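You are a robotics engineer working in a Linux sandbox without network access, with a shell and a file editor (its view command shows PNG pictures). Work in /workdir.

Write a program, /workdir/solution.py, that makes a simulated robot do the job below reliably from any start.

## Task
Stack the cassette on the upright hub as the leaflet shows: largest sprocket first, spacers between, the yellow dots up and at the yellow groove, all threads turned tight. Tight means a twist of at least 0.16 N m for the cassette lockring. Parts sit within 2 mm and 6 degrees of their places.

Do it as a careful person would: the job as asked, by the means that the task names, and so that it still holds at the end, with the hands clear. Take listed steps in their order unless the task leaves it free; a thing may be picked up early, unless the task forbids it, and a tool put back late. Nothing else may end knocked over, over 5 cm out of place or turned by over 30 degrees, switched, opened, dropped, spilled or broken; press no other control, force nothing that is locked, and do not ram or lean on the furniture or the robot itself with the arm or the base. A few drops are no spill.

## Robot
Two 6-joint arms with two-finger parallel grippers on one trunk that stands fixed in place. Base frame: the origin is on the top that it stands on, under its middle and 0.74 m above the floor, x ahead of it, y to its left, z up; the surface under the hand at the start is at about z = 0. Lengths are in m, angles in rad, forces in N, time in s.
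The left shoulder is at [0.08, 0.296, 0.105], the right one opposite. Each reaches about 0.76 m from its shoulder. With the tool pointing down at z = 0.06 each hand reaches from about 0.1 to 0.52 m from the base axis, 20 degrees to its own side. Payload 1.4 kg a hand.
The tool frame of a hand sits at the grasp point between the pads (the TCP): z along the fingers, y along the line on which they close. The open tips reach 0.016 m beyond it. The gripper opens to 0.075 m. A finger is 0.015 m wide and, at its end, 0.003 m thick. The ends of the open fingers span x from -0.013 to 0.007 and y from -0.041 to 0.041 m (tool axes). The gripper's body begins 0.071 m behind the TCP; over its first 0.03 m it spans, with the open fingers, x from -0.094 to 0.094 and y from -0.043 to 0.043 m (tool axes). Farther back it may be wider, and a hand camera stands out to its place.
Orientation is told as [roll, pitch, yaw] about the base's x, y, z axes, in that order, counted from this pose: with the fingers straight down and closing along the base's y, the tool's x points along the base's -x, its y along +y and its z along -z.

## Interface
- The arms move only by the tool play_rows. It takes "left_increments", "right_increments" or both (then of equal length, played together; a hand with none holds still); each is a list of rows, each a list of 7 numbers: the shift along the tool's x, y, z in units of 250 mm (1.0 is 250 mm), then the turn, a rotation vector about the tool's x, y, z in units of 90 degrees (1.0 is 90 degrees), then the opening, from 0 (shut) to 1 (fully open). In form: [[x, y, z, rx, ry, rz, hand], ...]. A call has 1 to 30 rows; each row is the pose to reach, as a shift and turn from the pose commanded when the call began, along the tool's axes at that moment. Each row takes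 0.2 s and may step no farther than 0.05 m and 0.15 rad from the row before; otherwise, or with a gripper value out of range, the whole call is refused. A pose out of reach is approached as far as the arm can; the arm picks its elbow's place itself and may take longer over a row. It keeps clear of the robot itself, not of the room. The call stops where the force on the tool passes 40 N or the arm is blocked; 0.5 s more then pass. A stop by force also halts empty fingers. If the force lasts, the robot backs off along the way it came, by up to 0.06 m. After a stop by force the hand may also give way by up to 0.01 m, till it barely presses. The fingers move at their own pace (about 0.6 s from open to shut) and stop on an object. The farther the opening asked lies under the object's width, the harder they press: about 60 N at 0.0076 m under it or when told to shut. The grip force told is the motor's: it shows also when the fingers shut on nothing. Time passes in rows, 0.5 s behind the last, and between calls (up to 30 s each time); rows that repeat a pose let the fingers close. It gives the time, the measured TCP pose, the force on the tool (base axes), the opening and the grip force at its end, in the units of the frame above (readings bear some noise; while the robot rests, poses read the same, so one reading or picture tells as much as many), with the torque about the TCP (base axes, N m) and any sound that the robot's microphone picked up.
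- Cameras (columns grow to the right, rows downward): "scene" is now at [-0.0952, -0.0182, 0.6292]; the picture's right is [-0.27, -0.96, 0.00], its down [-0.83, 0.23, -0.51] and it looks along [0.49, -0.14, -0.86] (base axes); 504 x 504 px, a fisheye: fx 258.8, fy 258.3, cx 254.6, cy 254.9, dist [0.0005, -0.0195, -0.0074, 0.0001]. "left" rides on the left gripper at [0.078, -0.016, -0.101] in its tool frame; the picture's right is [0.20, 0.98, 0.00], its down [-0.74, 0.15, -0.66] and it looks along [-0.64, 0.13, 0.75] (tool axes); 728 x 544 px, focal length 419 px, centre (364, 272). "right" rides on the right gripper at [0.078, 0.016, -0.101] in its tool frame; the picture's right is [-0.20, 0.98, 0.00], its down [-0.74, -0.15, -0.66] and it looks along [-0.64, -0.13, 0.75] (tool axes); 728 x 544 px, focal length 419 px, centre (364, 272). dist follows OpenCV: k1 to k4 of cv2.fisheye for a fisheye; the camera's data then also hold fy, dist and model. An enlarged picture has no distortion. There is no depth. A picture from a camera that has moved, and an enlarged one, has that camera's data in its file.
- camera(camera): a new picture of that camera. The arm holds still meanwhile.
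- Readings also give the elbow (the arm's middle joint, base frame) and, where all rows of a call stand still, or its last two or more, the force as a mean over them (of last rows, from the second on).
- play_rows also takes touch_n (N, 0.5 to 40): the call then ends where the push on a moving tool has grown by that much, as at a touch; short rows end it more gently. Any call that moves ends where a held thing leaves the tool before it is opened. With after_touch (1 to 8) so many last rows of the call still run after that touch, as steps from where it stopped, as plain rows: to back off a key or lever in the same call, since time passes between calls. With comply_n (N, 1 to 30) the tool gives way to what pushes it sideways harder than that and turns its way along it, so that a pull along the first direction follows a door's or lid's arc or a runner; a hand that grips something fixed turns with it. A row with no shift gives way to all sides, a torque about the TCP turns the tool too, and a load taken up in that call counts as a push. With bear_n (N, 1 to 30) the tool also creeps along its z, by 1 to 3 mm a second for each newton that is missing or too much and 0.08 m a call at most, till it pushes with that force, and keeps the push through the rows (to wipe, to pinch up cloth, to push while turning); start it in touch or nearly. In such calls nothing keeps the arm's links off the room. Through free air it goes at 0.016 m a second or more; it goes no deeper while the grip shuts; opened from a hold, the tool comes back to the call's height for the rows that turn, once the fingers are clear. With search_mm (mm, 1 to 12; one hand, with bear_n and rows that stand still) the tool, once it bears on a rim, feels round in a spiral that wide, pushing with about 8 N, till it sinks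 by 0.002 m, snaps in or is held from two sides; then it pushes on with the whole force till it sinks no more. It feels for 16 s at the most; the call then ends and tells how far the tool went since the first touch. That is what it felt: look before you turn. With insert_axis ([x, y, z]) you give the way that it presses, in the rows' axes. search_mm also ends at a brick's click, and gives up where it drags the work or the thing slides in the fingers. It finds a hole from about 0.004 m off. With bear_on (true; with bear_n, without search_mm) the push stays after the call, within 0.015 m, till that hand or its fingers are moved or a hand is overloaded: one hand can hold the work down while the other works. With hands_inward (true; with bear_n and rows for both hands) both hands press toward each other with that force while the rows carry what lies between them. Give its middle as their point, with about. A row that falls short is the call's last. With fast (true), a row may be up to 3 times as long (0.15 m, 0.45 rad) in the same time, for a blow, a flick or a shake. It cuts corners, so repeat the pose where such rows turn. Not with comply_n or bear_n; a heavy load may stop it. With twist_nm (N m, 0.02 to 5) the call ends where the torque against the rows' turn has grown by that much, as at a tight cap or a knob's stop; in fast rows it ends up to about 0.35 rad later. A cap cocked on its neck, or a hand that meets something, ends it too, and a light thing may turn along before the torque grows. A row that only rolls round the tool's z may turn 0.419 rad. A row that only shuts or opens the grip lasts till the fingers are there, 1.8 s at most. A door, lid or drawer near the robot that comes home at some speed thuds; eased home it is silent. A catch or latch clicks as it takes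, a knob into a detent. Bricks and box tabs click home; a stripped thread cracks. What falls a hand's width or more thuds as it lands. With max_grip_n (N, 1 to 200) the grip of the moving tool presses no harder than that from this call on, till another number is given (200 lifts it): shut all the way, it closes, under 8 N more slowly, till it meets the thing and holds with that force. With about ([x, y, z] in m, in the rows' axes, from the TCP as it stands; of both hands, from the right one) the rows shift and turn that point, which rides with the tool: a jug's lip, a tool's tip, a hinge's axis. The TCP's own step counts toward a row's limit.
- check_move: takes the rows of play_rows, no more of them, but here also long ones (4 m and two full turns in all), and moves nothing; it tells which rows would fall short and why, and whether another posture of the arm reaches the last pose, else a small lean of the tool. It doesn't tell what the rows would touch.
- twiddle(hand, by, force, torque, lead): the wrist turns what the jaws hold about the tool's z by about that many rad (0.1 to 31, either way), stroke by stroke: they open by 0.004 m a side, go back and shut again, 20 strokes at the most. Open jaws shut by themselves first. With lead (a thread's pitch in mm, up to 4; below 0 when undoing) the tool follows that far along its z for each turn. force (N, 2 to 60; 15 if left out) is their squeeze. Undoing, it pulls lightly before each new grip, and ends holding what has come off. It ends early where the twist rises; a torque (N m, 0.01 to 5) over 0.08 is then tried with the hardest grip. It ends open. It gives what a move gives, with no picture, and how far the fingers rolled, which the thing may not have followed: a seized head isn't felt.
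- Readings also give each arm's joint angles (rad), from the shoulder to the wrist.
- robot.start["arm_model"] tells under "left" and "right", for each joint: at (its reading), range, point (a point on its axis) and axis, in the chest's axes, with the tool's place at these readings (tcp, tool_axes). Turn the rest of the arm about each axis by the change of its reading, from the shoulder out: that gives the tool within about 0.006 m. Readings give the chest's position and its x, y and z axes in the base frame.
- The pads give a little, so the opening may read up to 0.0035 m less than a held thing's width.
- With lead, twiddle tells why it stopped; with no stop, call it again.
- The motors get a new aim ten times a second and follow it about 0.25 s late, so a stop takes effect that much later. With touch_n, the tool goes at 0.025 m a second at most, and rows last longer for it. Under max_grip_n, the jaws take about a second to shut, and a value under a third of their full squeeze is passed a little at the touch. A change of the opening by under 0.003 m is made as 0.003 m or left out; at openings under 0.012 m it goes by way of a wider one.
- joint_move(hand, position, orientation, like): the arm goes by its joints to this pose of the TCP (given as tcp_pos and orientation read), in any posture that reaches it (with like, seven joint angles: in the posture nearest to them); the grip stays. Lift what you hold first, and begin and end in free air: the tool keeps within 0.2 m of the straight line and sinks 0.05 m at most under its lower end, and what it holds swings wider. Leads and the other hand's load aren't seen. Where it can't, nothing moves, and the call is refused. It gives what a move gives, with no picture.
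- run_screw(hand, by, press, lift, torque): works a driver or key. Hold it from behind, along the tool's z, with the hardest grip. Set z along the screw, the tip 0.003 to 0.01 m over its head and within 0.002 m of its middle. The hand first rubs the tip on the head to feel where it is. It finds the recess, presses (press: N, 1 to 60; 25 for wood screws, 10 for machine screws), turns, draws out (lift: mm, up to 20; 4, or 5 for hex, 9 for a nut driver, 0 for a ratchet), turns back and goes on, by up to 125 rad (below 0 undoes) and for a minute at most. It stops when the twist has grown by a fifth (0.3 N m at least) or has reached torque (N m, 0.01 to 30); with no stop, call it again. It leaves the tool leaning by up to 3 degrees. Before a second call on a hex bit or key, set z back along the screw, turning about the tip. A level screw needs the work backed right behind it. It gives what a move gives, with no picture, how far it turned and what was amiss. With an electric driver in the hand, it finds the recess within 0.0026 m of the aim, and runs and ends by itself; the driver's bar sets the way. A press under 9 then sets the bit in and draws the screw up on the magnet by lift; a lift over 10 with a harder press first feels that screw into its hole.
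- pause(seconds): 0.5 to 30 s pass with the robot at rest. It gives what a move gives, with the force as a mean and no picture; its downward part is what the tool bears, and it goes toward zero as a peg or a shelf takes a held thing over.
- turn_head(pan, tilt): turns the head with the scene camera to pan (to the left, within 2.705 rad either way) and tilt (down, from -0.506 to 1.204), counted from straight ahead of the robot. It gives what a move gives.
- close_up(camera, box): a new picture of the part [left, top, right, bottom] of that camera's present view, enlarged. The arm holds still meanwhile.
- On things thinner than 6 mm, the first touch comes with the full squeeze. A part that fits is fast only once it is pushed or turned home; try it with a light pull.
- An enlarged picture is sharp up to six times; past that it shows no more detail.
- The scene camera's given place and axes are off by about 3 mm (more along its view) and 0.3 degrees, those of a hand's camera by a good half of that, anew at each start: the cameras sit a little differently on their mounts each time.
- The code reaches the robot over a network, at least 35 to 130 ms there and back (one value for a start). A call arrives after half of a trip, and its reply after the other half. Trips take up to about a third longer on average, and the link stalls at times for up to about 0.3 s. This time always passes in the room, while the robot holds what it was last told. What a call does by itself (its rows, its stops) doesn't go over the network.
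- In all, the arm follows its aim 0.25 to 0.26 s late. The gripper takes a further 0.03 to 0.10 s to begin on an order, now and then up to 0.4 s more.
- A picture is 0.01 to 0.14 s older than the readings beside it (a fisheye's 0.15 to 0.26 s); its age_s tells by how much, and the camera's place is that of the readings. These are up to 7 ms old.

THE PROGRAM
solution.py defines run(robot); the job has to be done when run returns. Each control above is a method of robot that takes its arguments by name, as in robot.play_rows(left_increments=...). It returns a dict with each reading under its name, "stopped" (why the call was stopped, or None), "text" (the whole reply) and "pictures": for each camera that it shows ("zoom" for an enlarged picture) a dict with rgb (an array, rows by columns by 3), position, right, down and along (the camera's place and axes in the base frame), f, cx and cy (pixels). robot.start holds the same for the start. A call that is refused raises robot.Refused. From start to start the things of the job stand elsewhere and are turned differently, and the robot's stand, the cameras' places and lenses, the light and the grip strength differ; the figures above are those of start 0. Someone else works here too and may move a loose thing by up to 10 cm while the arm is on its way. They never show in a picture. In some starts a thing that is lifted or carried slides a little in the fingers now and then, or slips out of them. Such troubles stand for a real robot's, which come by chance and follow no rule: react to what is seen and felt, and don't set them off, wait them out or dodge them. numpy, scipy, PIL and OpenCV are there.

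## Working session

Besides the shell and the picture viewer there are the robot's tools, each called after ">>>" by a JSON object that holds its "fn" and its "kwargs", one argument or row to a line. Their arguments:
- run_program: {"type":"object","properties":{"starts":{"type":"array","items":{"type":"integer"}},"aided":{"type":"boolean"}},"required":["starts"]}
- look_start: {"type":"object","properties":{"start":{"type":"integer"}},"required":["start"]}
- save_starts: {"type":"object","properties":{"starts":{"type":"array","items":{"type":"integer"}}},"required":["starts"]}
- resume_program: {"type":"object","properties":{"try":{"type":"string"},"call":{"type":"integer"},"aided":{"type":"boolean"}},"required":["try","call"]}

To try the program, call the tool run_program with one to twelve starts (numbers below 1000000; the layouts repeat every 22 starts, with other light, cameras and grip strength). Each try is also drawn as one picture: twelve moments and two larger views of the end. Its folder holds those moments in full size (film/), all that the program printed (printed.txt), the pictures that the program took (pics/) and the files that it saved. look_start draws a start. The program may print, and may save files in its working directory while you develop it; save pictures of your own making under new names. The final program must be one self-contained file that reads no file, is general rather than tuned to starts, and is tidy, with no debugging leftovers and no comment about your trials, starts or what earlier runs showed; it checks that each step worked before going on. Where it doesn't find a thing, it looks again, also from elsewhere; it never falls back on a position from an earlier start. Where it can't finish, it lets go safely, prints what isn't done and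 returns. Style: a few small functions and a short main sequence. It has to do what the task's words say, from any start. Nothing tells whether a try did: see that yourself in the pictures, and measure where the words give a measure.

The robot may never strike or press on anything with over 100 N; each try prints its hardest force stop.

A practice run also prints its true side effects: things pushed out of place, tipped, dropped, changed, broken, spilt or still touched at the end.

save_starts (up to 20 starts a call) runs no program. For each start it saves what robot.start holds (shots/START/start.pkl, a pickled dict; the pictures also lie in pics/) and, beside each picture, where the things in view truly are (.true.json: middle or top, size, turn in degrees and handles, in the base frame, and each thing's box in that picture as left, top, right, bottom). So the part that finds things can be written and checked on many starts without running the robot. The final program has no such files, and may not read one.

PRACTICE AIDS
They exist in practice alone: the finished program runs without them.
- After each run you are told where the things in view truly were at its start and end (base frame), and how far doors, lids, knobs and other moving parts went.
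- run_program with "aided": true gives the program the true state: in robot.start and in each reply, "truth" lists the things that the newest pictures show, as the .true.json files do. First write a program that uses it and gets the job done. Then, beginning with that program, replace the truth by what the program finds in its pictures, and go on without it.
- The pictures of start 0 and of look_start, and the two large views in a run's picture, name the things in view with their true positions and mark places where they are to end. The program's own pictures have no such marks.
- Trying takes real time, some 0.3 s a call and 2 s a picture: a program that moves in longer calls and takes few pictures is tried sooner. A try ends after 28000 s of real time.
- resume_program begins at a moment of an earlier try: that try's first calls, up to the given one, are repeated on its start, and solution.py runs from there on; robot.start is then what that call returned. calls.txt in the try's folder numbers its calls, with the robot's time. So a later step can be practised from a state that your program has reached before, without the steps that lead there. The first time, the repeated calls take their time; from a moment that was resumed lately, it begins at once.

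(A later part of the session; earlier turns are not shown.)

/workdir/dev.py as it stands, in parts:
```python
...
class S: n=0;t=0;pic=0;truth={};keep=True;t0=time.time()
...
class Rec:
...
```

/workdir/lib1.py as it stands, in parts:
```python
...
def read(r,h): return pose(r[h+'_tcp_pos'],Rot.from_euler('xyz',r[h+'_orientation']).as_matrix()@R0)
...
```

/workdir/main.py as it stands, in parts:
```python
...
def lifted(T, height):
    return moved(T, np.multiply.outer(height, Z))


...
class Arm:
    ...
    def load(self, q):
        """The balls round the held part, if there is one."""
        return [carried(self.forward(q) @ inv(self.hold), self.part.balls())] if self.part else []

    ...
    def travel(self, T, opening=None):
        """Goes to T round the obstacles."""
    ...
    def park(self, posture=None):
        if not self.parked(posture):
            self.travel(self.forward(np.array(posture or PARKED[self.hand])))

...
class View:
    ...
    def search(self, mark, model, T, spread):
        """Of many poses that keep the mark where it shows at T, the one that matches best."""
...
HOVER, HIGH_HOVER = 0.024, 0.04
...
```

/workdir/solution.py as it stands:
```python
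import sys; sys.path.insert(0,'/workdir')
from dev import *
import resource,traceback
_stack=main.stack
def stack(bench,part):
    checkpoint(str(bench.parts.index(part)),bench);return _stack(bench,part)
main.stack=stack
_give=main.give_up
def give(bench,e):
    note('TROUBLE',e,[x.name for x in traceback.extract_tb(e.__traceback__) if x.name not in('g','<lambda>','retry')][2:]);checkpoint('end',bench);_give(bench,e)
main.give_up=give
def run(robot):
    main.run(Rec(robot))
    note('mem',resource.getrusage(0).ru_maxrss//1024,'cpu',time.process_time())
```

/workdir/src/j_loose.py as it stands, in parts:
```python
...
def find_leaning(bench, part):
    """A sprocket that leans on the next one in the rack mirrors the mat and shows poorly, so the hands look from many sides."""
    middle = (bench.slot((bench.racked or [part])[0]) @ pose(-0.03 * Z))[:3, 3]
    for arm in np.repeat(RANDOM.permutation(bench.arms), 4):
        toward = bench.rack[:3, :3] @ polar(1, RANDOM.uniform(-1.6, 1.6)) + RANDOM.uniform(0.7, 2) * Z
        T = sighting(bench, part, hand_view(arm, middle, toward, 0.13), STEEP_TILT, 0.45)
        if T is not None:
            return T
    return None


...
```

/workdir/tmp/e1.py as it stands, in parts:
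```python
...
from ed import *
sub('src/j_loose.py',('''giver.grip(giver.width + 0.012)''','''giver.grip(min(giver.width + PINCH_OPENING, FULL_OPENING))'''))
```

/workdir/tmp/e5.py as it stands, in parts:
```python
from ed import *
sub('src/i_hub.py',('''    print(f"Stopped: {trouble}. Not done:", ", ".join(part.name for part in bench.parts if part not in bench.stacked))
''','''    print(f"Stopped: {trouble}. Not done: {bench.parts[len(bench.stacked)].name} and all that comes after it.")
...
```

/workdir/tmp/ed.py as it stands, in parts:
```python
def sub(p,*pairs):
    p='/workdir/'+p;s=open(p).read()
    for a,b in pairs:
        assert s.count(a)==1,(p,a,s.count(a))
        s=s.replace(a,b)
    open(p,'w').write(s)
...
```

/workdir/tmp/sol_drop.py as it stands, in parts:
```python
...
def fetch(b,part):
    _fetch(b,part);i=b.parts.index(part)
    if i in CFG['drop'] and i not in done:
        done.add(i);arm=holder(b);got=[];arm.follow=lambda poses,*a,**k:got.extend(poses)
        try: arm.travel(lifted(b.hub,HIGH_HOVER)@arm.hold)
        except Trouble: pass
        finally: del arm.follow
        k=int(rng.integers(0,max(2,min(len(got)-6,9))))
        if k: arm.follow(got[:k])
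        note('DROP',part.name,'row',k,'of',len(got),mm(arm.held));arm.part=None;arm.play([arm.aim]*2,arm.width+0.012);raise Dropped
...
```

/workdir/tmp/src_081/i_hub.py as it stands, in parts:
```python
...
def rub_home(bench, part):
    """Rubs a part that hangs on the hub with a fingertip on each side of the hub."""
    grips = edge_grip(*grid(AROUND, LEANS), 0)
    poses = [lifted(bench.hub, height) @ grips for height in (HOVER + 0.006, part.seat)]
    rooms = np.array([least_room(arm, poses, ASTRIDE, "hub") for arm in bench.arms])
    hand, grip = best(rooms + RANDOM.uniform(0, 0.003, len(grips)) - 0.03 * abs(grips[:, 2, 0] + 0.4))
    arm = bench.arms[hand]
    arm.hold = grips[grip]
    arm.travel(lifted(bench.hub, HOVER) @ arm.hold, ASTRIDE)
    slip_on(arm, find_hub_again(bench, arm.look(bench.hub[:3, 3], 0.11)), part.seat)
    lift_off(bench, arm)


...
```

```bash
cd /workdir && cat dev.py && cat tmp/sum.sh tmp/sumd.sh && cat tmp/strokes.py
```

```text
"""dev harness: logging, overlays, checkpoints"""
import sys; sys.path.insert(0,'/workdir')
import main,pickle,time,os,glob,inspect
from main import *
np.set_printoptions(precision=2,suppress=True,linewidth=220)
class S: n=0;t=0;pic=0;truth={};keep=True;t0=time.time()
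def note(*a): print(f'[{S.n} {S.t:.0f}s {time.time()-S.t0:.0f}r]',*a,file=open('log.txt','a'))
def mm(T): 
    v=untwist(T);return f'{(v[:3]*1000).round(1)} {np.degrees(v[3:]).round(1)}'
class Rec:
    def __init__(s,robot): s.r=robot;s.start=robot.start;s.Refused=robot.Refused;s.see(robot.start)
    def see(s,r):
        for t in r.get('truth',[]) or []: S.truth[t.get('name')]=t
    def __getattr__(s,name):
        if name.startswith('__'): raise AttributeError(name)
        f=getattr(s.r,name)
        def g(**k):
            try: r=f(**k)
            except s.Refused as e: note('  !! REFUSED',name,str(e)[:200]);raise
            S.n+=1;S.t=r.get('time',S.t);s.see(r)
            if name=='play_rows' and 'out of reach' in r['text']: note('  !!',[l for l in r['text'].split('\n') if 'out of reach' in l])
            snd=[l for l in r['text'].split('\n') if 'sound' in l or 'heard' in l]
            if r.get('stopped') or snd: note('  !!',name,r.get('stopped'),snd)
            return r
        return g
    def __reduce__(s): return (int,())
_fit=View.fit
def overlay(view,model,Ts):
    im=cv2.cvtColor(view.picture['rgb'],cv2.COLOR_RGB2BGR).copy()
    for T,c in zip(Ts,((255,128,0),(0,0,255))):
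        for name,e in model:
            for u,v in view.outline(e,T)[1].clip(-999,3000): cv2.circle(im,(int(round(u*8)),int(round(v*8))),6,c,-1,cv2.LINE_AA,3)
    return im
def report(self,model,guess,f):
    g=guess.reshape(-1,4,4);g=g[len(g)//2]
    S.last=(self,f);who=inspect.stack()[2].function;S.pic+=1
    note(f'f{S.pic:03d}',who,'share',round(f.share,2),'off',mm(inv(g)@f.place),'at',(f.place[:3,3]*1000).round(1))
    cv2.imwrite(f'f{S.pic:03d}_{who}.jpg',overlay(self,model,[g,f.place]),[1,90])
    if S.keep: pickle.dump((dict(self.picture,rgb=cv2.imencode('.png',self.picture['rgb'])[1]),self.place,guess,f.place),open(f'f{S.pic:03d}.pkl','wb'))
def fit(self,model,guess,*a,**k):
    f=_fit(self,model,guess,*a,**k)
    if not S.inside and inspect.stack()[2].function!='best_fit' and inspect.stack()[1].function!='<genexpr>': report(self,model,guess,f)
    return f
def find(self,mark,model,guess,*a,**k):
    S.inside=True;f=_find(self,mark,model,guess,*a,**k);S.inside=False
    report(self,model,guess,f)
    return f
_find=View.find;S.inside=False
View.fit=fit;View.find=find
def state(a,msg=''):
    note(msg,a.hand,'P',(a.tool[:3,3]*1000).round(1),'lag',((a.tool[:3,3]-a.aim[:3,3])*1000).round(1),np.degrees(untwist(a.tool@inv(a.aim))[3:]).round(1),'F',a.reply[a.hand+'_wrist_force'],'w',round(a.width*1000,1),a.reply[a.hand+'_gripper_force'])
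import copyreg,types
def checkpoint(name,bench,**extra):
    ms=[(p.model,p.mark,p.rim) for p in bench.parts]
    for p in bench.parts: p.model=p.mark=p.rim=None
    pickle.dump((S.n,S.pic,bench,extra),open(f'ck_{name}.pkl','wb'));note('CHECKPOINT',name,'call',S.n)
    for p,m in zip(bench.parts,ms): p.model,p.mark,p.rim=m
def restore(robot,run,name):
    path=sorted(glob.glob(f'/workdir/runs/{run}*/ck_{name}.pkl'))[0]
    S.n,S.pic,bench,extra=pickle.load(open(path,'rb'));bench.robot=robot
    for a in bench.arms: a.robot=robot;a.__dict__.setdefault('barred',[]);a.__dict__.setdefault('part',None);a.__dict__.setdefault('hold',np.eye(4));a.__dict__.setdefault('span',0)
    for p,q in zip(bench.parts,cassette()): p.__dict__.update(dict(q.__dict__,rolled=p.rolled,loose=getattr(p,'loose',None)))
    return bench,extra
def spy(name):
    if not hasattr(main,name): return
    f=getattr(main,name)
    def g(*a,**k):
        t=time.time();r=f(*a,**k)
        if name=='plan_pinch':
            arm,grip,angle=r;back=-grip[:3,2];tip=(grip@pose(0.016*Z))[:3,3]
            note('plan',a[1].teeth,arm.hand,'from',round(np.degrees(np.arctan2(back[1],back[0]))),'tip',round(np.degrees(np.arctan2(tip[1],tip[0]))),'side',round(grip[2,1]),'turn',round(np.degrees(angle)),'rolled',round(np.degrees(a[1].rolled),1),round(time.time()-t,1))
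        elif name=='plan_edge_grip':
            arm,grip,T=r;note('plan',a[1].name,arm.hand,'lean',round(np.degrees(np.arccos(-grip[2,2]))),'head',round(np.degrees(np.arctan2(grip[1,2],grip[0,2]))),'turn',round(np.degrees(heading(T))),round(time.time()-t,1))
        elif name=='find_loose': note('loose',None if r is None else mm(r))
        elif name=='plan_hand_over': note('offer',mm(r[0]),'grip',mm(r[1]),'hub room',room_at_hub(a[0],a[1].other,a[1].part,r[1]).round(4),round(time.time()-t,1))
        elif name=='slip_on': note('slip_on ->',round(r*1000,1),'depth',round(a[2]*1000,1))
        elif name=='stroke': note('stroke',r,'part',mm(inv(a[0].hub)@a[1].held),'M',a[1].reply[a[1].hand+'_ft_torque'],'w',round(a[1].width*1000,1))
        elif name=='feel_rim': note('rim',round(r*1000,1))
        elif name=='wiggle':
            arm,grip=a[0],a[0].hold;hub=inspect.stack()[1].frame.f_locals.get('hub')
            if hub is not None: note('  wiggle',a[4],'part',mm(inv(hub)@arm.tool@inv(grip)),'aim',mm(inv(hub)@arm.aim@inv(grip)),'F',arm.reply[arm.hand+'_wrist_force'],'w',round(arm.width*1000,1))
        elif name=='is_seated':
            vw,ft=S.last;sight=ft.place[:3,3]-vw.place[:3,3];lie=inv(a[0].hub)@moved(ft.place,sight*((a[0].hub-ft.place)[:2,3]@sight[:2])/(sight[:2]@sight[:2]))
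            note('STACKED' if r else '  ?? UNSEATED',a[1].name,mm(lifted(lie,-a[1].seat)))
        elif name=='calibrate': note('error',a[1].hand,np.degrees(a[1].error[:6]),a[1].error[6:]*1000)
        elif name=='seen_pinch': note('grip change',mm(a[0].hold@inv(r)))
        else:
            for x in list(a)+(list(r) if isinstance(r,tuple) else []):
                if isinstance(x,Arm): state(x,name)
        return r
    setattr(main,name,g);globals()[name]=g
for n in ('plan_pinch','pinch_racked','roll_in_slot','lift_from_slot','plan_edge_grip','slip_on','wiggle','is_seated','calibrate','seen_pinch','fetch_flat','grip_edges','leave_pinched','pinch','hand_over','plan_hand_over','find_loose','catch_rim','prop_on_rack','feel_rim','stroke','start_thread','let_go'): spy(n)

_init=Trouble.__init__
def tinit(self,*a):
    _init(self,*a);note('  ?? trouble',a,[f.function for f in inspect.stack()[1:7] if f.function not in('g','<lambda>','retry')])
Trouble.__init__=tinit
_ff=Arm.find_fingers
def ff(self):
    self_c=self.clearest;self.clearest=-1;m=self.mount;_ff(self);note('fingers',self.hand,round(self.clearest,2),(self.mount[:3,3]*1000).round(1))
    if self.clearest<self_c: self.clearest,self.mount=self_c,m
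Arm.find_fingers=ff
_play=Arm.play
def play(self,poses,*a,**k):
    r=_play(self,poses,*a,**k)
    if S.verbose: state(self,'   '+inspect.stack()[2].function+'/'+inspect.stack()[3].function)
    return r
Arm.play=play;S.verbose=False
def here(robot,run,name):
    import re
    start=re.search(r'start(\d+)',os.getcwd()); start=start.group(1) if start else open('/workdir/tmp/which.txt').read().strip()
    return restore(Rec(robot),f'{run}_start{start}',name)[0]
def lay(b,arm,xy,z=0.07,flip=False):
    """dev only: lets the held part fall flat at xy"""
    part=arm.part
    yaws=turn(Z,AROUND)@turn(X,np.pi*flip)
    for zz in np.arange(z,0.25,0.01):
        places=pose([*xy,zz])@yaws
        room=arm.room(arm.inverse(places@arm.hold))
        if room.max()>0.012: break
    T=places[room.argmax()]@arm.hold;note('lay at',zz,room.max())
    arm.travel(T);arm.part=None
    arm.play([T]*2,np.clip(arm.width+0.012,0.02,0.075))
    if is_pinch(arm.hold): arm.play([T@pose(-0.045*Z)])
for r in /workdir/runs/$1*; do echo == $(basename $r) $(grep -c STACKED $r/log.txt) stacked; grep -h "STACKED" $r/log.txt | python3 -c "
import sys,re
o=[]
for l in sys.stdin:
    v=re.findall(r'\[([^\]]*)\]',l)
    if len(v)<3: o.append('None');continue
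    p=list(map(float,v[1].split()));a=list(map(float,v[2].split()));o.append(f'{p[2]:.1f}/{(a[0]**2+a[1]**2)**.5:.0f}')
print(' '.join(o))"; grep -h "TROUBLE\|mem\|!!\|??" $r/log.txt | cut -c1-160; done
for r in /workdir/runs/$1*; do echo == $(basename $r); grep -h "DROP\|LOOSE\|TROUBLE\|STACKED\|!!\|??\|hand_over\|prop_on" $r/log.txt | grep -v "torque grew" | sed -E 's/^\[([0-9]+) [^]]*\]/\1/; s/ tooth sprocket/T/; s/play_rows stopped in//; s/; the commanded.*//; s/(hand_over|prop_on_rack) ([a-z]+) .* w /\1 \2 w /; s/array//g' | uniq -f1 | cut -c1-${2:-140}; done
import sys,re
for r in sys.argv[1:]:
    L=open(r+'/log.txt').read().split('\n')
    rows=[(int(m[1]),int(m[2]),int(m[3]),l) for l in L if (m:=re.match(r'\[(\d+) (\d+)s (\d+)r\]',l))]
    o=[];z=ring=None;rr0=0
    for i,(n,t,rr,l) in enumerate(rows):
        if 'spot_flat share' in l: ring=float(re.findall(r'\[([^\]]*)\]',l)[-1].split()[2])
        if ' grip_edges ' in l and 'P [' in l: z=float(re.findall(r'\[([^\]]*)\]',l)[1].split()[2]);rr0=rr
        if (' stroke ' in l or 'held up at the lock' in l) and ring and ring>150:
            zz=re.findall(r'\[([^\]]*)\]',l)[1].split()[2] if ' stroke ' in l else 'REF'
            o.append(f"{ring-160:.1f}/{z-ring:.1f}/{zz}:{rr-rr0}{'T' if 'True' in l else ''}")
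    print(r[-3:],' '.join(o[-10:]))
```

```bash
cd /workdir && cat src/h_rack.py src/f_bench.py
```

```text
# ---------------------------------------------------------------- calibrating an arm

def direction(arm, point, aside, elevation):
    """From the point up toward the arm's shoulder, turned aside by that angle."""
    x, y, _ = arm.base - point
    return polar(np.cos(elevation), np.arctan2(y, x) + aside) + np.sin(elevation) * Z


def fitted_error(arm, hub, sightings):
    def misses(error):
        tools = [links(arm.base + error[6:], q + error[:6])[-1] for q, _, _ in sightings]
        return np.concatenate([weight @ untwist(inv(tool @ seen) @ hub) for tool, (_, seen, weight) in zip(tools, sightings)]
                              + [error / ERROR_SPREAD])
    return optimize.least_squares(misses, arm.error, x_scale=ERROR_SPREAD, loss="soft_l1").x


def calibrate(bench, arm):
    """Finds the arm's errors from three looks at the hub, so that it has the hub where the head sees it."""
    middle, sightings = bench.hub[:3, 3] - 0.01 * Z, []
    for aside, elevation in ((0, 0.9), (0.9, 0.6), (-0.9, 0.6), (0, 0.5), (0.5, 1.0), (-0.5, 1.0)):
        arm.travel(arm.vantage(middle, direction(arm, middle, aside, elevation), 0.17))
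        view = arm.look(middle, 0.09 if sightings else 0.14)
        fit = view.find(cap_model(), hub_model(), bench.hub, 0.03, [0.008] * 3 + [0.03 if sightings else 0.08] * 3)
        if fit.share > 0.5:
            doubt = inv(fit.firmness) + np.diag(np.square([0.0005] * 3 + [0.012] * 3))
            sightings.append((joints(arm.base, arm.reading), inv(arm.tool) @ fit.place, inv(np.linalg.cholesky(doubt))))
            arm.error = fitted_error(arm, bench.hub, sightings)
        if len(sightings) == 3:
            return
    raise Trouble(f"the {arm.hand} camera does not find the hub")


# ---------------------------------------------------------------- taking a sprocket from the rack

def dot_turns(view, part, T, reach):
    """T, turned by up to reach teeth either way, and how yellow the dot's place is for each turn."""
    turns = T @ turn(Z, np.arange(-reach, reach + 1) * 2 * np.pi / part.teeth)
    return turns, sample(view.tint("dot"), view.pixels((turns @ dot_place(part.teeth))[:, None, :3, 3])).ravel()


def by_dot(view, part, T, guess, reach):
    """A sprocket's rim fits as well some teeth farther round; its dot tells which turn is right, or else the guess."""
    pitch = 2 * np.pi / part.teeth
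    turns, yellow = dot_turns(view, part, T @ turn(Z, pitch * np.rint(heading(inv(T) @ guess) / pitch)), reach)
    return turns[yellow.argmax() if yellow.max() > yellow[reach] + 0.08 else reach]


def by_face(view, part, T):
    """For a sprocket that may lie either way up: where no dot shows, it is taken to be on the other face."""
    facing = T @ turn(Y, np.pi * ((inv(T) @ view.place)[2, 3] < 0))
    turns, yellow = dot_turns(view, part, facing, part.teeth // 2)
    part.dot_known = yellow.max() > np.median(yellow) + 0.08
    return turns[yellow.argmax()] if part.dot_known else facing @ turn(Y, np.pi)


def spot_racked(bench, arm, part, near):
    """The pose of a sprocket in its slot, seen from close to the tool pose near."""
    guess = bench.slot(part) @ turn(Z, part.rolled)
    arm.travel(arm.vantage(guess[:3, 3], bench.rack[:3, :3] @ (-0.5, 0, 1), 0.1 + 1.6 * part.radius, near=near), FULL_OPENING)
    view, model = arm.look(guess[:3, 3], 2 * part.radius + 0.04), sprocket_model(part.teeth, guess[2, :3])
    fit = best_fit(view.find(mark, model, guess, 0.02, [0.006] * 3 + [0.03, 0.03, 0.15]) for mark in (part.mark, model[:1]))
    if fit.share < 0.48:
        raise Trouble(f"{part.name} is not seen in the rack")
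    return by_dot(view, part, fit.place, guess, 2)


def plumb(part, T):
    """T, tipped about the sprocket's foot till it stands upright."""
    foot = pose(-part.radius * X)
    return T @ foot @ turn(Y, -np.arctan2(T[2, 2], T[2, 0])) @ inv(foot)


def pinch(arm, part, place, grip):
    arm.travel(place @ drawn_back(part, grip), PINCH_OPENING)
    arm.move(place @ grip, 0.012, rest=1)
    arm.settle(place @ grip, height=0.0012)
    arm.grip(0)
    arm.relax()
    if not 0.0003 < arm.width < 0.003:
        raise Trouble(f"the fingers have missed {part.name}")


def pinch_racked(arm, part, slot, grip):
    """Pinches a sprocket and stands it up, since it would wedge where it leans; gives the slot's pose as felt."""
    pinch(arm, part, slot, grip)
    slot = plumb(part, arm.tool @ inv(grip))
    arm.move(slot @ grip, 0.004)
    return slot


def roll_in_slot(arm, part, slot, grip, angle):
    """Turns a pinched sprocket just clear of the slot's floor, and lets it stand again."""
    down = slot @ turn(Z, angle)
    arm.follow([*lifted(slot, 0.005) @ turn(Z, np.linspace(0, angle, int(abs(angle) / 0.1) + 2)) @ grip] + [down @ grip] * 2)
    part.rolled += angle
    arm.grip(PINCH_OPENING)
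    arm.move(down @ drawn_back(part, grip), 0.012)


def lift_from_slot(bench, arm, part, slot, grip):
    """Step by step, as the arm sags under the sprocket."""
    way = slot @ out_of_slot(part, SLOT_LEANS[room_to_lift(arm, part, slot, grip).argmax()]) @ grip
    try:
        for step in way[1:]:
            arm.move(arm.lag @ step, 0.004)
            arm.settle(step, 0.003, 0.003)
    except Trouble:
        arm.barred.append(arm.inverse(way[0]))
        arm.move(way[0], 0.005)
        raise
    bench.racked = [other for other in bench.racked if other is not part]
    arm.take(part, turn(Z, -part.rolled) @ grip, way)


def rise_from_rack(arm):
    """Takes the held sprocket's foot straight up, so that it can't catch on the rack; the hand tips as its wrist needs."""
    foot = pose(arm.held[:3, 3] - arm.part.radius * Z)
    moves = np.c_[np.tile(0.03 * Z, (1000, 1)), RANDOM.normal(0, 0.2, (1000, 3))]
    ways = np.array([foot @ twist(share * moves) @ inv(foot) @ arm.tool for share in (0.25, 0.5, 0.75, 1)])
    rooms = np.minimum(arm.room(arm.inverse(ways)), ENOUGH_ROOM)
    chosen = np.argmax(rooms.mean(0) + rooms.min(0) - 0.01 * norm(moves[:, 3:], axis=1))
    if rooms[:, chosen].min() > 0:
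        arm.follow(arm.lag @ ways[:, chosen])


def fetch_racked(bench, part):
    """A hand looks before it grips, and the plan is made anew after each look."""
    seen = {}
    for _ in range(30):
        arm, grip, angle = plan_pinch(bench, part)
        arm.other.park()
        if arm not in seen:
            seen[arm] = spot_racked(bench, arm, part, bench.slot(part) @ drawn_back(part, grip))
            bench.note_racked(part, seen[arm])
            continue
        bench.note_racked(part, seen[arm])
        slot = pinch_racked(arm, part, seen[arm] @ turn(Z, -part.rolled), grip)
        if not angle:
            lift_from_slot(bench, arm, part, slot, grip)
            return rise_from_rack(arm)
        roll_in_slot(arm, part, slot, grip, angle)
        seen = {}
    raise Trouble(f"{part.name} could not be turned in the rack")


# ---------------------------------------------------------------- taking a part that lies flat

TILTS = twist(np.c_[np.zeros((12, 3)), polar(np.tile((0.25, 0.5), 6), np.arange(12) * np.pi / 6)])


def spot_flat(arm, part, guess, reach):
    """The pose of a part that faces the camera, even if it hangs askew; a ring keeps the turn of the guess."""
    view, shifts = arm.look(guess[:3, 3], 2 * part.radius + 2 * reach), [reach / 4] * 3
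    fit = view.find(part.rim, part.rim, guess, reach, shifts + [0.03, 0.03, 0.06])
    if fit.share < 0.48:
        fit = best_fit(view.find(part.rim, part.rim, tilted, reach, shifts + [0.12] * 3) for tilted in [guess, *guess @ TILTS])
    if fit.share < 0.43:
        raise Trouble(f"{part.name} is not seen in its place")
    if part.teeth:
        T = by_dot(view, part, fit.place, guess, part.teeth // 2) if part.dot_known else by_face(view, part, fit.place)
        return view.fit(part.model, T, shifts + [0.03, 0.03, 0.06]).place
    return fit.place @ turn(Z, heading(inv(fit.place) @ guess))


def grip_edges(arm, part, T):
    """Lightly at first: the soft joints may still creep, and a hard grip that sits too high would flip the part."""
    for _ in range(4):
        with contextlib.suppress(Trouble):
            arm.settle(T)
        arm.follow([arm.tool] * 2, part.span - 0.003)
        if abs(arm.tool - T)[2, 3] < 0.001:
            break
        arm.grip(part.span + 0.008)
    arm.grip(0)
    arm.relax()
    if not part.fits(arm.width):
        raise Trouble(f"the fingers have missed {part.name}")


def approach(arm, part, place, grip):
    close = place @ clear_of(part, grip, 0.008)
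    arm.follow([*line(arm.aim, close, 0.01), *line(close, place @ grip, 0.004)])


def hover_over(bench, part, place):
    """Looks at a part from where its grip begins, and plans anew if it lies otherwise; gives its pose and the plan."""
    for _ in range(4):
        arm, grip, turned = plan_edge_grip(bench, part, place)
        arm.other.park()
        arm.travel(place @ clear_of(part, grip), part.span + 0.008)
        guess, place = place, spot_flat(arm, part, place, 0.022)
        if norm(untwist(inv(guess) @ place)[3:]) < 0.15:
            return place, arm, grip, turned
    raise Trouble(f"{part.name} is not seen clearly")


def lift_out(arm, part, hold):
    way = lifted(arm.aim, np.arange(6) * 0.006)
    arm.take(part, hold, way)
    arm.follow(way[1:])


def fetch_flat(bench, part):
    """After a miss the fingers go a little deeper."""
    guess = bench.board @ part.peg if part.loose is None else part.loose
    place, arm, grip, turned = hover_over(bench, part, guess)
    if part.loose is None and place[2, 2] > np.cos(0.1):
        bench.board = moved(bench.board, (place - guess)[:3, 3])
    place, part.misses = lifted(place, -0.0008 * min(part.misses, 2)), part.misses + 1
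    if not lies_flat(part, place):
        approach(arm, part, place, grip)
        grip_edges(arm, part, place @ grip)
    elif part.peg is None:
        prop_on_rack(bench, arm, part, place, grip)
        raise Trouble(f"{part.name} lies too flat for a firm grip")
    else:
        catch_rim(arm, part, place @ grip)
    lift_out(arm, part, turned @ grip)


class Bench:
    """Where the things are and how far the work has got."""

    def __init__(self, robot):
        self.robot = robot
        self.hub = self.rack = self.board = self.clutter = self.picture = None
        self.parts = cassette()
        self.racked, self.stacked = [part for part in self.parts if part.peg is None], []
        self.arms = left, right = Arm(robot, "left", self.obstacles), Arm(robot, "right", self.obstacles)
        left.other, right.other = right, left

    def slot(self, part):
        """The pose that a sprocket has in the rack with its dot at the top."""
        place = [(3 - TEETH.index(part.teeth)) * SLOT_PITCH, 0, RACK_FLOOR + part.radius - 0.0003]
        return self.rack @ pose(place) @ turn(Y, -np.pi / 2)

    def note_racked(self, part, T):
        """Takes the rack's place and a sprocket's roll from that sprocket's pose."""
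        part.rolled = -np.arctan2(T[2, 1], T[2, 0])
        self.rack = turn(Z, np.arctan2(-T[1, 2], -T[0, 2]))
        self.rack = moved(self.rack, T[:3, 3] - self.slot(part)[:3, 3])

    def things(self):
        solids = [("hub", post(self.hub[:3, 3], 0.0175, 0, HUB_HEIGHT)),
                  ("flange", post(self.hub[:3, 3], 0.035, 0, HUB_HEIGHT + SHOULDER - 0.006)),
                  ("foot", Solid(lifted(self.hub, -HUB_HEIGHT), [0.055, 0.055, 0.01])),
                  ("rack", Solid(self.rack, [*RACK_HALF, 0.028])), ("board", Solid(self.board, [*BOARD_HALF, 0.03]))]
        solids += [(part.name, part.disc(self.slot(part))) for part in self.racked]
        solids += [(part.name, part.disc(part.loose)) for part in self.parts if part.loose is not None]
        return solids + [("hub", part.disc(lifted(self.hub, part.seat))) for part in self.stacked if part.teeth]

    def obstacles(self):
        room = [("room", Solid(pose(place), [9, 9, 9])) for place in (-9 * Z, 9.7 * X, 9.82 * Y)]
        if self.clutter is None:
            return room + [("unknown", Solid(pose(0.63 * X), [0.5, 9, 0.18]))]
        return room + [("clutter", self.clutter)] + self.things()

    def hub_model(self):
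        """What shows of the hub, with the topmost sprocket on it."""
        top = [part for part in self.stacked if part.teeth][-1:]
        rims = [placed(beside_hub(part.rim, -part.seat), pose(part.seat * Z))[0] for part in top]
        return hub_model(-self.stacked[-1].seat - SPACER / 2 if top else 0.036) + rims

    def look(self, point=None, size=None):
        """A picture from the head, enlarged to a square of that size round the point."""
        if point is None:
            self.picture = self.robot.camera(camera="scene")["pictures"]["scene"]
            return View(self.picture)
        return View(enlarge(self.robot, "scene", self.picture, camera_pose(self.picture), point, size))

    def find_hub(self, view):
        for spot in yellow_spots(view):
            close, model = self.look(spot, 0.19), hub_model()
            fit = close.fit(model, close.slide(model, pose(spot) @ turn(Z, np.pi), 0.025), [0.01] * 3 + [0.001] * 3)
            fit = close.fit(model, close.at_height(fit.place, HUB_HEIGHT), [0.01, 0.01, 0.0001, 0.001, 0.001, 0.003])
            if fit.share > 0.55:
                return fit.place
        return None

    def survey(self):
        """Finds hub, rack and board, turning the head if need be."""
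        self.arms[0].park()
        self.arms[1].park(OUT_OF_SIGHT)
        for pan in (-0.3, -0.8, 0.2):
            self.robot.turn_head(pan=pan, tilt=1.0)
            self.robot.pause(seconds=0.5)
            view = self.look()
            wood = colours(view, 0.012)["wood"]
            (rack, rack_match), (board, board_match) = find_plank(wood, RACK_HALF, 0.06), find_plank(wood, BOARD_HALF)
            self.hub = self.find_hub(view) if self.hub is None else self.hub
            self.rack, self.board = rack if rack_match > 0.6 else self.rack, board if board_match > 0.6 else self.board
            if not any(thing is None for thing in (self.hub, self.rack, self.board)):
                self.clutter = self.clutter or Clutter(view, [solid for _, solid in self.things()])
                return
        raise Trouble("hub, rack and board were not all found")
```

```bash
cd /workdir && cat src/g_plan.py; cat tmp/ed.py
```

```text
# ---------------------------------------------------------------- choosing grips (tool poses in a part's frame)

ENOUGH_ROOM, LEAST_ROOM, SCANT_ROOM, WORTHLESS = 0.02, 0.005, 0.002, -0.2
PINCH_OPENING = 0.02
FINGER_CORNERS = np.array([(0.007, 0, 0.016), (-0.005, 0, 0.016), (-0.02, 0, 0), (-0.04, 0, -0.025)])
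STEP = np.radians(5)
ANGLES, SKEWS, SLOT_LEANS = STEP * np.arange(-26, 27), 3 * STEP * np.arange(-7, 8), (0, 0.12, -0.12)
LEANS, AROUND = np.radians([-25, -20, -15, -10, 7.5, 10, 15, 20, 25, 30, 35, 40, 45]), np.radians(np.arange(-180, 180, 10))
STROKE = np.radians(np.arange(0, 140, 10))
HOVER, HIGH_HOVER = 0.024, 0.04


def least_room(arm, poses, width, *near):
    return np.minimum(arm.room(arm.inverse(np.array(poses)), width, near).min(0), ENOUGH_ROOM)


def worth(room):
    return room + 30 * np.minimum(room - LEAST_ROOM, 0)


def best(values):
    return np.unravel_index(values.argmax(), values.shape)


def pinches(part):
    """Grips on a sprocket's faces, by skew, side and angle: the hand comes from angle, the tips lie skew farther round."""
    skew, side, angle = np.meshgrid(SKEWS, (1, -1), ANGLES, indexing="ij")
    back, across = polar(1, angle), np.multiply.outer(side, Z)
    axes = np.stack([np.cross(back, across), across, -back], -1)
    depth = min(np.clip(0.3 * part.radius, 0.014, 0.02), part.radius - 0.023)
    return pose(polar(part.radius - depth, angle + skew) + 0.016 * back, axes)


def drawn_back(part, grip, aside=0.0):
    """The pose in which the fingers of a pinch have just left the sprocket, outward or that far aside."""
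    way = apply(turn(Z, aside), unit((grip @ pose(0.016 * Z))[..., None, :3, 3] * (1, 1, 0)))[..., 0, :]
    corner = apply(grip, FINGER_CORNERS)
    ahead = (corner * way[..., None, :]).sum(-1)
    inside = np.maximum((part.radius + 0.012) ** 2 - (corner**2).sum(-1) + ahead**2, 0)
    return moved(grip, way * (np.sqrt(inside) - ahead * (inside > 0)).max(-1)[..., None])


def is_pinch(grip):
    return abs(grip[..., 2, 1]) > 0.9


def clear_of(part, grip, height=0.03):
    """The pose from which a grip is begun."""
    return np.where(is_pinch(grip)[..., None, None], drawn_back(part, grip), lifted(grip, -np.sign(grip[..., 2, 2]) * height))


def room_at_hub(bench, arm, part, grips):
    """The large sprockets go on in a pinch that keeps off their bore, the other parts by their edges."""
    if part.peg is not None:
        return least_room(arm, [lifted(bench.hub, height) @ grips for height in (HOVER + 0.006, part.seat)], part.span + 0.008, "hub")
    low = lifted(bench.hub, part.seat + 0.005)
    poses = [lifted(bench.hub, HIGH_HOVER) @ grips, low @ grips, low @ drawn_back(part, grips)]
    off_bore = norm(apply(grips, FINGER_CORNERS)[..., :2], axis=-1).min(-1) - 0.0185
    return np.where(is_pinch(grips), np.minimum(least_room(arm, poses, 0.006, "hub"), 4 * off_bore), 0)


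def out_of_slot(part, lean):
    """The steps, in its slot's axes, by which a sprocket leaves it; leaning it at last lets the wrist reach higher."""
    bottom = -part.radius * X
    heights, leans = np.array([(0, 0.006, 0.012, 0.017, 0.021), (0, 0.15 * lean, 0.4 * lean, 0.7 * lean, lean)])
    return pose(bottom + np.outer(heights, X)) @ turn(Y, leans) @ pose(-bottom)


def room_to_lift(arm, part, slot, grips):
    """For each of the leans; since a leaning sprocket may wedge, that never counts as roomy."""
    rooms = [least_room(arm, [slot @ step @ grips for step in out_of_slot(part, lean)[2::2]], PLATE, part.name) for lean in SLOT_LEANS]
    return np.array([np.minimum(room, LEAST_ROOM) if lean else room for lean, room in zip(SLOT_LEANS, rooms)])


def pinch_rooms(bench, arm, part):
    """All pinches and the room that they leave in the slot, on the way out and at the hub."""
    grips, slot = pinches(part), bench.slot(part)
    in_slot = least_room(arm, [slot @ grips, slot @ drawn_back(part, grips)], PINCH_OPENING, part.name)
    return grips, in_slot, np.minimum(in_slot, room_to_lift(arm, part, slot, grips).max(0)), room_at_hub(bench, arm, part, grips)


def plan_pinch(bench, part):
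    """The next thing to do with a sprocket in the rack: an arm, a pinch in the slot's axes and a turn.

    With no turn the sprocket goes to the hub. Else it has to be turned in its slot first, since no
    hand can both take it out and put it on with the dot at the groove. If no turn helps, it is handed over."""
    rooms = [(arm, *pinch_rooms(bench, arm, part)) for arm in bench.arms]
    rolls = np.subtract.outer(ANGLES, ANGLES) - part.rolled
    effort = np.where(abs(rolls) > STEP / 2, 0.005 + 0.003 * abs(rolls), 0) + 0.003 * SKEWS[:, None, None, None] ** 2
    ways = []
    for arm, grips, _, out, at_hub in rooms:
        value = worth(np.minimum(out[..., :, None], np.maximum(at_hub, SCANT_ROOM)[..., None, :])) + 0.1 * out[..., None] - effort
        ways.append((value.max(), arm, grips[best(value)[:3]], rolls[best(value)[2:]]))
    value, arm, grip, needed = max(ways, key=lambda way: way[0])
    if value < WORTHLESS:
        raise Trouble(f"no hand can take {part.name} from the rack")
    return (arm, grip, 0) if abs(needed) <= STEP / 2 else plan_roll(part, rooms, needed)


def plan_roll(part, rooms, needed):
    strokes = []
    for (arm, grips, in_slot, _, _), steps in itertools.product(rooms, range(1, int(abs(needed) / STEP) + 2)):
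        room = np.lib.stride_tricks.sliding_window_view(in_slot, steps + 1, -1).min(-1)
        angle = min(steps * STEP, abs(needed))
        value = worth(room) - 0.001 * SKEWS[:, None, None] ** 2 + 0.03 * angle / abs(needed)
        skew, side, first = best(value)
        strokes.append((value.max(), arm, grips[skew, side, first + steps * (needed < 0)], np.sign(needed) * angle))
    value, arm, grip, angle = max(strokes, key=lambda stroke: stroke[0])
    if value < WORTHLESS:
        raise Trouble(f"no hand can turn {part.name} in its slot")
    return arm, grip, angle


def edge_grip(angle, lean, below):
    """A grip across a flat part's rim with the fingers' lower corners, which reach that far below its middle."""
    lean = np.asarray(lean, float)
    inward = np.clip(below / np.tan(2 * lean), 0, 0.004)
    touch = np.stack([np.where(lean > 0, 0.006, -0.004) - below * np.sin(lean) - inward * np.cos(lean), 0 * lean,
                      0.015 - below * np.cos(lean) + inward * np.sin(lean)], -1)
    return turn(Z, angle) @ turn(Y, -lean) @ DOWN @ pose(-touch)


def edge_grips(part):
    """By lean and angle: beside the rib that carries a ring, across two teeth, or from a large sprocket's bore to a tooth."""
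    below = 0.0025 if part.seat < -0.006 else 0.002
    if not part.teeth:
        return edge_grip(AROUND[part.threaded | (abs(np.sin(AROUND)) < 0.9)], LEANS[:, None], below)
    tips = polar(part.radius, np.pi / 2 + np.arange(part.teeth) * 2 * np.pi / part.teeth)
    if part.peg is None:
        bore = tips * (1 - part.span / part.radius)
        first, second = np.r_[tips, bore], np.r_[bore, tips]
    else:
        steps = [step for step in range(part.teeth) if abs(step - part.teeth / 2) <= 1]
        first, second = np.tile(tips, (len(steps), 1)), np.concatenate([np.roll(tips, step, 0) for step in steps])
    x, y, _ = (first - second).T
    return pose((first + second) / 2) @ edge_grip(np.arctan2(-x, y), LEANS[:, None], below)


def free_turn(rooms):
    """From the room at each of the clockwise steps of STROKE: how far the hand can go."""
    return STROKE[np.cumprod(np.array(rooms[1:]) > 0.01, 0).sum(0)]


def lies_flat(part, place):
    """Whether a loose part leaves no room for the fingertips under its rim."""
    return part.loose is not None and not part.threaded and part.radius * norm(place[:2, 2]) < 0.003


def plan_edge_grip(bench, part, place):
    """An arm, its grip on a part that lies at the place, and how far a ring is best turned on the way to the hub.

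    A grip that doesn't suit the hub will do if there is no other; the part is handed over then."""
    grips, turns = turn(Y, np.pi * (place[2, 2] < 0)) @ edge_grips(part), turn(Z, [0] if part.teeth else AROUND)
    near = ["board"] if part.loose is None else ["board", "rack", "foot", "room", part.name]
    off_lean = 0.1 * abs(LEANS - 0.7) if lies_flat(part, place) else 0.03 * abs(LEANS - 0.44)
    ways = []
    for arm in bench.arms:
        at_place = least_room(arm, [lifted(place, height) @ grips for height in (0, 0.015, 0.03)], part.span + 0.008, *near)
        at_hub = np.maximum(room_at_hub(bench, arm, part, turns[:, None, None] @ grips), SCANT_ROOM)
        value = worth(at_place) + worth(at_hub) - 0.8 * np.maximum(at_place, at_hub) + 0.2 * np.minimum(at_place, at_hub)
        value -= 0.001 * sum(norm(arm.inverse(T @ grips)[..., 4:], axis=-1) for T in (place, bench.hub @ turns[:, None, None]))
        value -= off_lean[:, None] + 0.1 * abs(place @ grips)[..., 2, 1]
        if part.threaded:
            value += 0.02 * np.sqrt(free_turn([np.roll(at_hub, k, 0) for k in range(len(STROKE))]))
        elif part.teeth:
            value -= 0.5 * norm((grips @ pose(0.012 * Z))[..., :2, 3], axis=-1) * (part.peg is not None)
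        else:
            value -= 0.01 * grips[..., 0, 1] ** 8
        ways.append((value.max(), arm, grips[best(value)[1:]], turns[best(value)[0]]))
    value, arm, grip, turned = max(ways, key=lambda way: way[0])
    if value < WORTHLESS:
        raise Trouble(f"no hand can pick up {part.name}")
    return arm, grip, turned


def free_face(hold):
    """Whether the face of a held part that is open to view is that of the dot (1) or the back (-1)."""
    return -1 if hold[2, 2] < -0.5 else 1


def plan_hand_over(bench, giver):
    """A pose for the held part, and a grip in which the other hand takes it there: one that suits the hub if it can."""
    part, taker, n = giver.part, giver.other, 20000
    grips = (pinches(part)[3:-3] if part.peg is None else turn(Y, [0, np.pi])[:, None, None] @ edge_grips(part)).reshape(-1, 4, 4)
    at_hub, width = np.maximum(room_at_hub(bench, taker, part, grips), 0), PINCH_OPENING if part.peg is None else part.span + 0.008
    places = pose(RANDOM.uniform((0.2, -0.15, 0.25), (0.45, 0.15, 0.45), (4000, 3)), Rotation.random(4000, RANDOM).as_matrix())
    places = places[least_room(giver, [places @ giver.hold, places @ clear_of(part, giver.hold)], giver.width + 0.01) > 0.015]
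    places, chosen = RANDOM.choice(places, n), RANDOM.choice(len(grips), n, p=(at_hub + 0.002) / (at_hub + 0.002).sum())
    room = least_room(taker, [places @ grips[chosen], places @ clear_of(part, grips[chosen])], width, "hand")
    places, chosen, room = (values[np.argsort(-room)[:800]] for values in (places, chosen, room))
    apart = gap_between(*[np.concatenate(arm.balls(arm.inverse(places @ hold), opening, arm.error), -2)
                          for arm, hold, opening in ((giver, giver.hold, giver.width + 0.01), (taker, grips[chosen], width))])
    in_view = free_face(giver.hold) * (places[:, :3, 2] * unit(taker.base + 0.3 * Z - places[:, :3, 3])).sum(1)
    value = worth(np.minimum(room, apart)) + 0.1 * np.minimum(apart, 0.05) + at_hub[chosen] + 0.03 * np.minimum(in_view, 0.5)
    if value.max() < WORTHLESS:
        raise Trouble(f"the hands can't pass {part.name}")
    return places[value.argmax()], grips[chosen[value.argmax()]]
def sub(p,*pairs):
    p='/workdir/'+p;s=open(p).read()
    for a,b in pairs:
        assert s.count(a)==1,(p,a,s.count(a))
        s=s.replace(a,b)
    open(p,'w').write(s)
def between(p,a,b,new):
    p='/workdir/'+p;s=open(p).read();i=s.index(a);j=s.index(b,i) if b else len(s)
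    open(p,'w').write(s[:i]+new+s[j:])
```

```bash
cd /workdir && python3 - <<'E'
import sys; sys.path.insert(0,'tmp')
from ed import *
sub('src/i_hub.py',("""    arm.hold = grips[grip]
    arm.travel(lifted(bench.hub, HOVER)""","""    arm.hold = grips[grip]
    arm.other.park()
    arm.travel(lifted(bench.hub, HOVER)"""))
sub('src/j_loose.py',("STEEP_TILT, 0.45)","STEEP_TILT, 0.41)"))
E
python3 build.py && cat > tmp/sol_mix.py <<'E'
import sys,os,re,json
START=int(re.search(r'start(\d+)',os.getcwd()).group(1)) if 'start' in os.getcwd() else -1
MIX=json.load(open('/workdir/tmp/mix.json'))
if START in MIX['drops']:
    exec(open('/workdir/tmp/sol_drop.py').read())
    _g=Rec.__getattr__
    def _limited(s,name):
        if time.time()-T0>MIX['hard'] and name in('play_rows','camera','close_up') and not getattr(S,'over',0): S.over=1;raise RuntimeError('time')
        return _g(s,name)
    Rec.__getattr__=_limited
else:
    exec(open('/workdir/tmp/sol_dev.py').read())
E
sed -i "s/k=int(rng.integers(0,max(2,min(len(got)-6,9))))/k=int(rng.integers(0,max(2,min(len(got)-6,CFG['rows']))))/" tmp/sol_drop.py
echo '{"drop":[0,1,2,3,4,6],"last":6,"limit":2400,"rows":6}' > tmp/drop.json
echo '{"drops":[518,519,520,521,522,523],"hard":3000}' > tmp/mix.json
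grep -n "getcwd" -r tmp/*.py dev.py | head -5; ls runs | tail -3; (time python3 tmp/dry.py 0 16) 2>&1 | tail -8
```

```text
tmp/sol_l.py:10:    note(os.getcwd())
tmp/sol_mix.py:2:START=int(re.search(r'start(\d+)',os.getcwd()).group(1)) if 'start' in os.getcwd() else -1
dev.py:111:    start=re.search(r'start(\d+)',os.getcwd()); start=start.group(1) if start else open('/workdir/tmp/which.txt').read().strip()
080_start509
080_start510
080_start511
16  (21,3)r r (26,2)r r r r r r ~~l r ~~l r ~~lH r r r r r r lock r 100 lean25 rows 3658 80s

real	1m21.146s
user	1m19.608s
sys	0m0.566s
```

```bash
cd /workdir && cat tmp/sol_l.py; grep -h "^\[[0-9]* [0-9]*s [0-9]*r\] /" runs/*/log.txt | head -5
```

```text
import sys; sys.path.insert(0,'/workdir')
from dev import *
_l=main.lift_from_slot
def lift(b,arm,*a):
    S.verbose=True;note('q',arm.inverse(arm.aim))
    try: return _l(b,arm,*a)
    finally: S.verbose=False
main.lift_from_slot=lift
def run(robot):
    note(os.getcwd())
    bench=here(robot,'045','0')
    main.fetch_racked(bench,bench.parts[0])
[0 0s 31r] /workdir/runs/047_start257
```

```bash
cd /workdir && cp tmp/sol_mix.py solution.py && cp main.py tmp/main_081b.py && rm -rf tmp/src_081b && cp -r src tmp/src_081b && python3 -c "import ast;ast.parse(open('solution.py').read())"
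```

```text
(no output)
```

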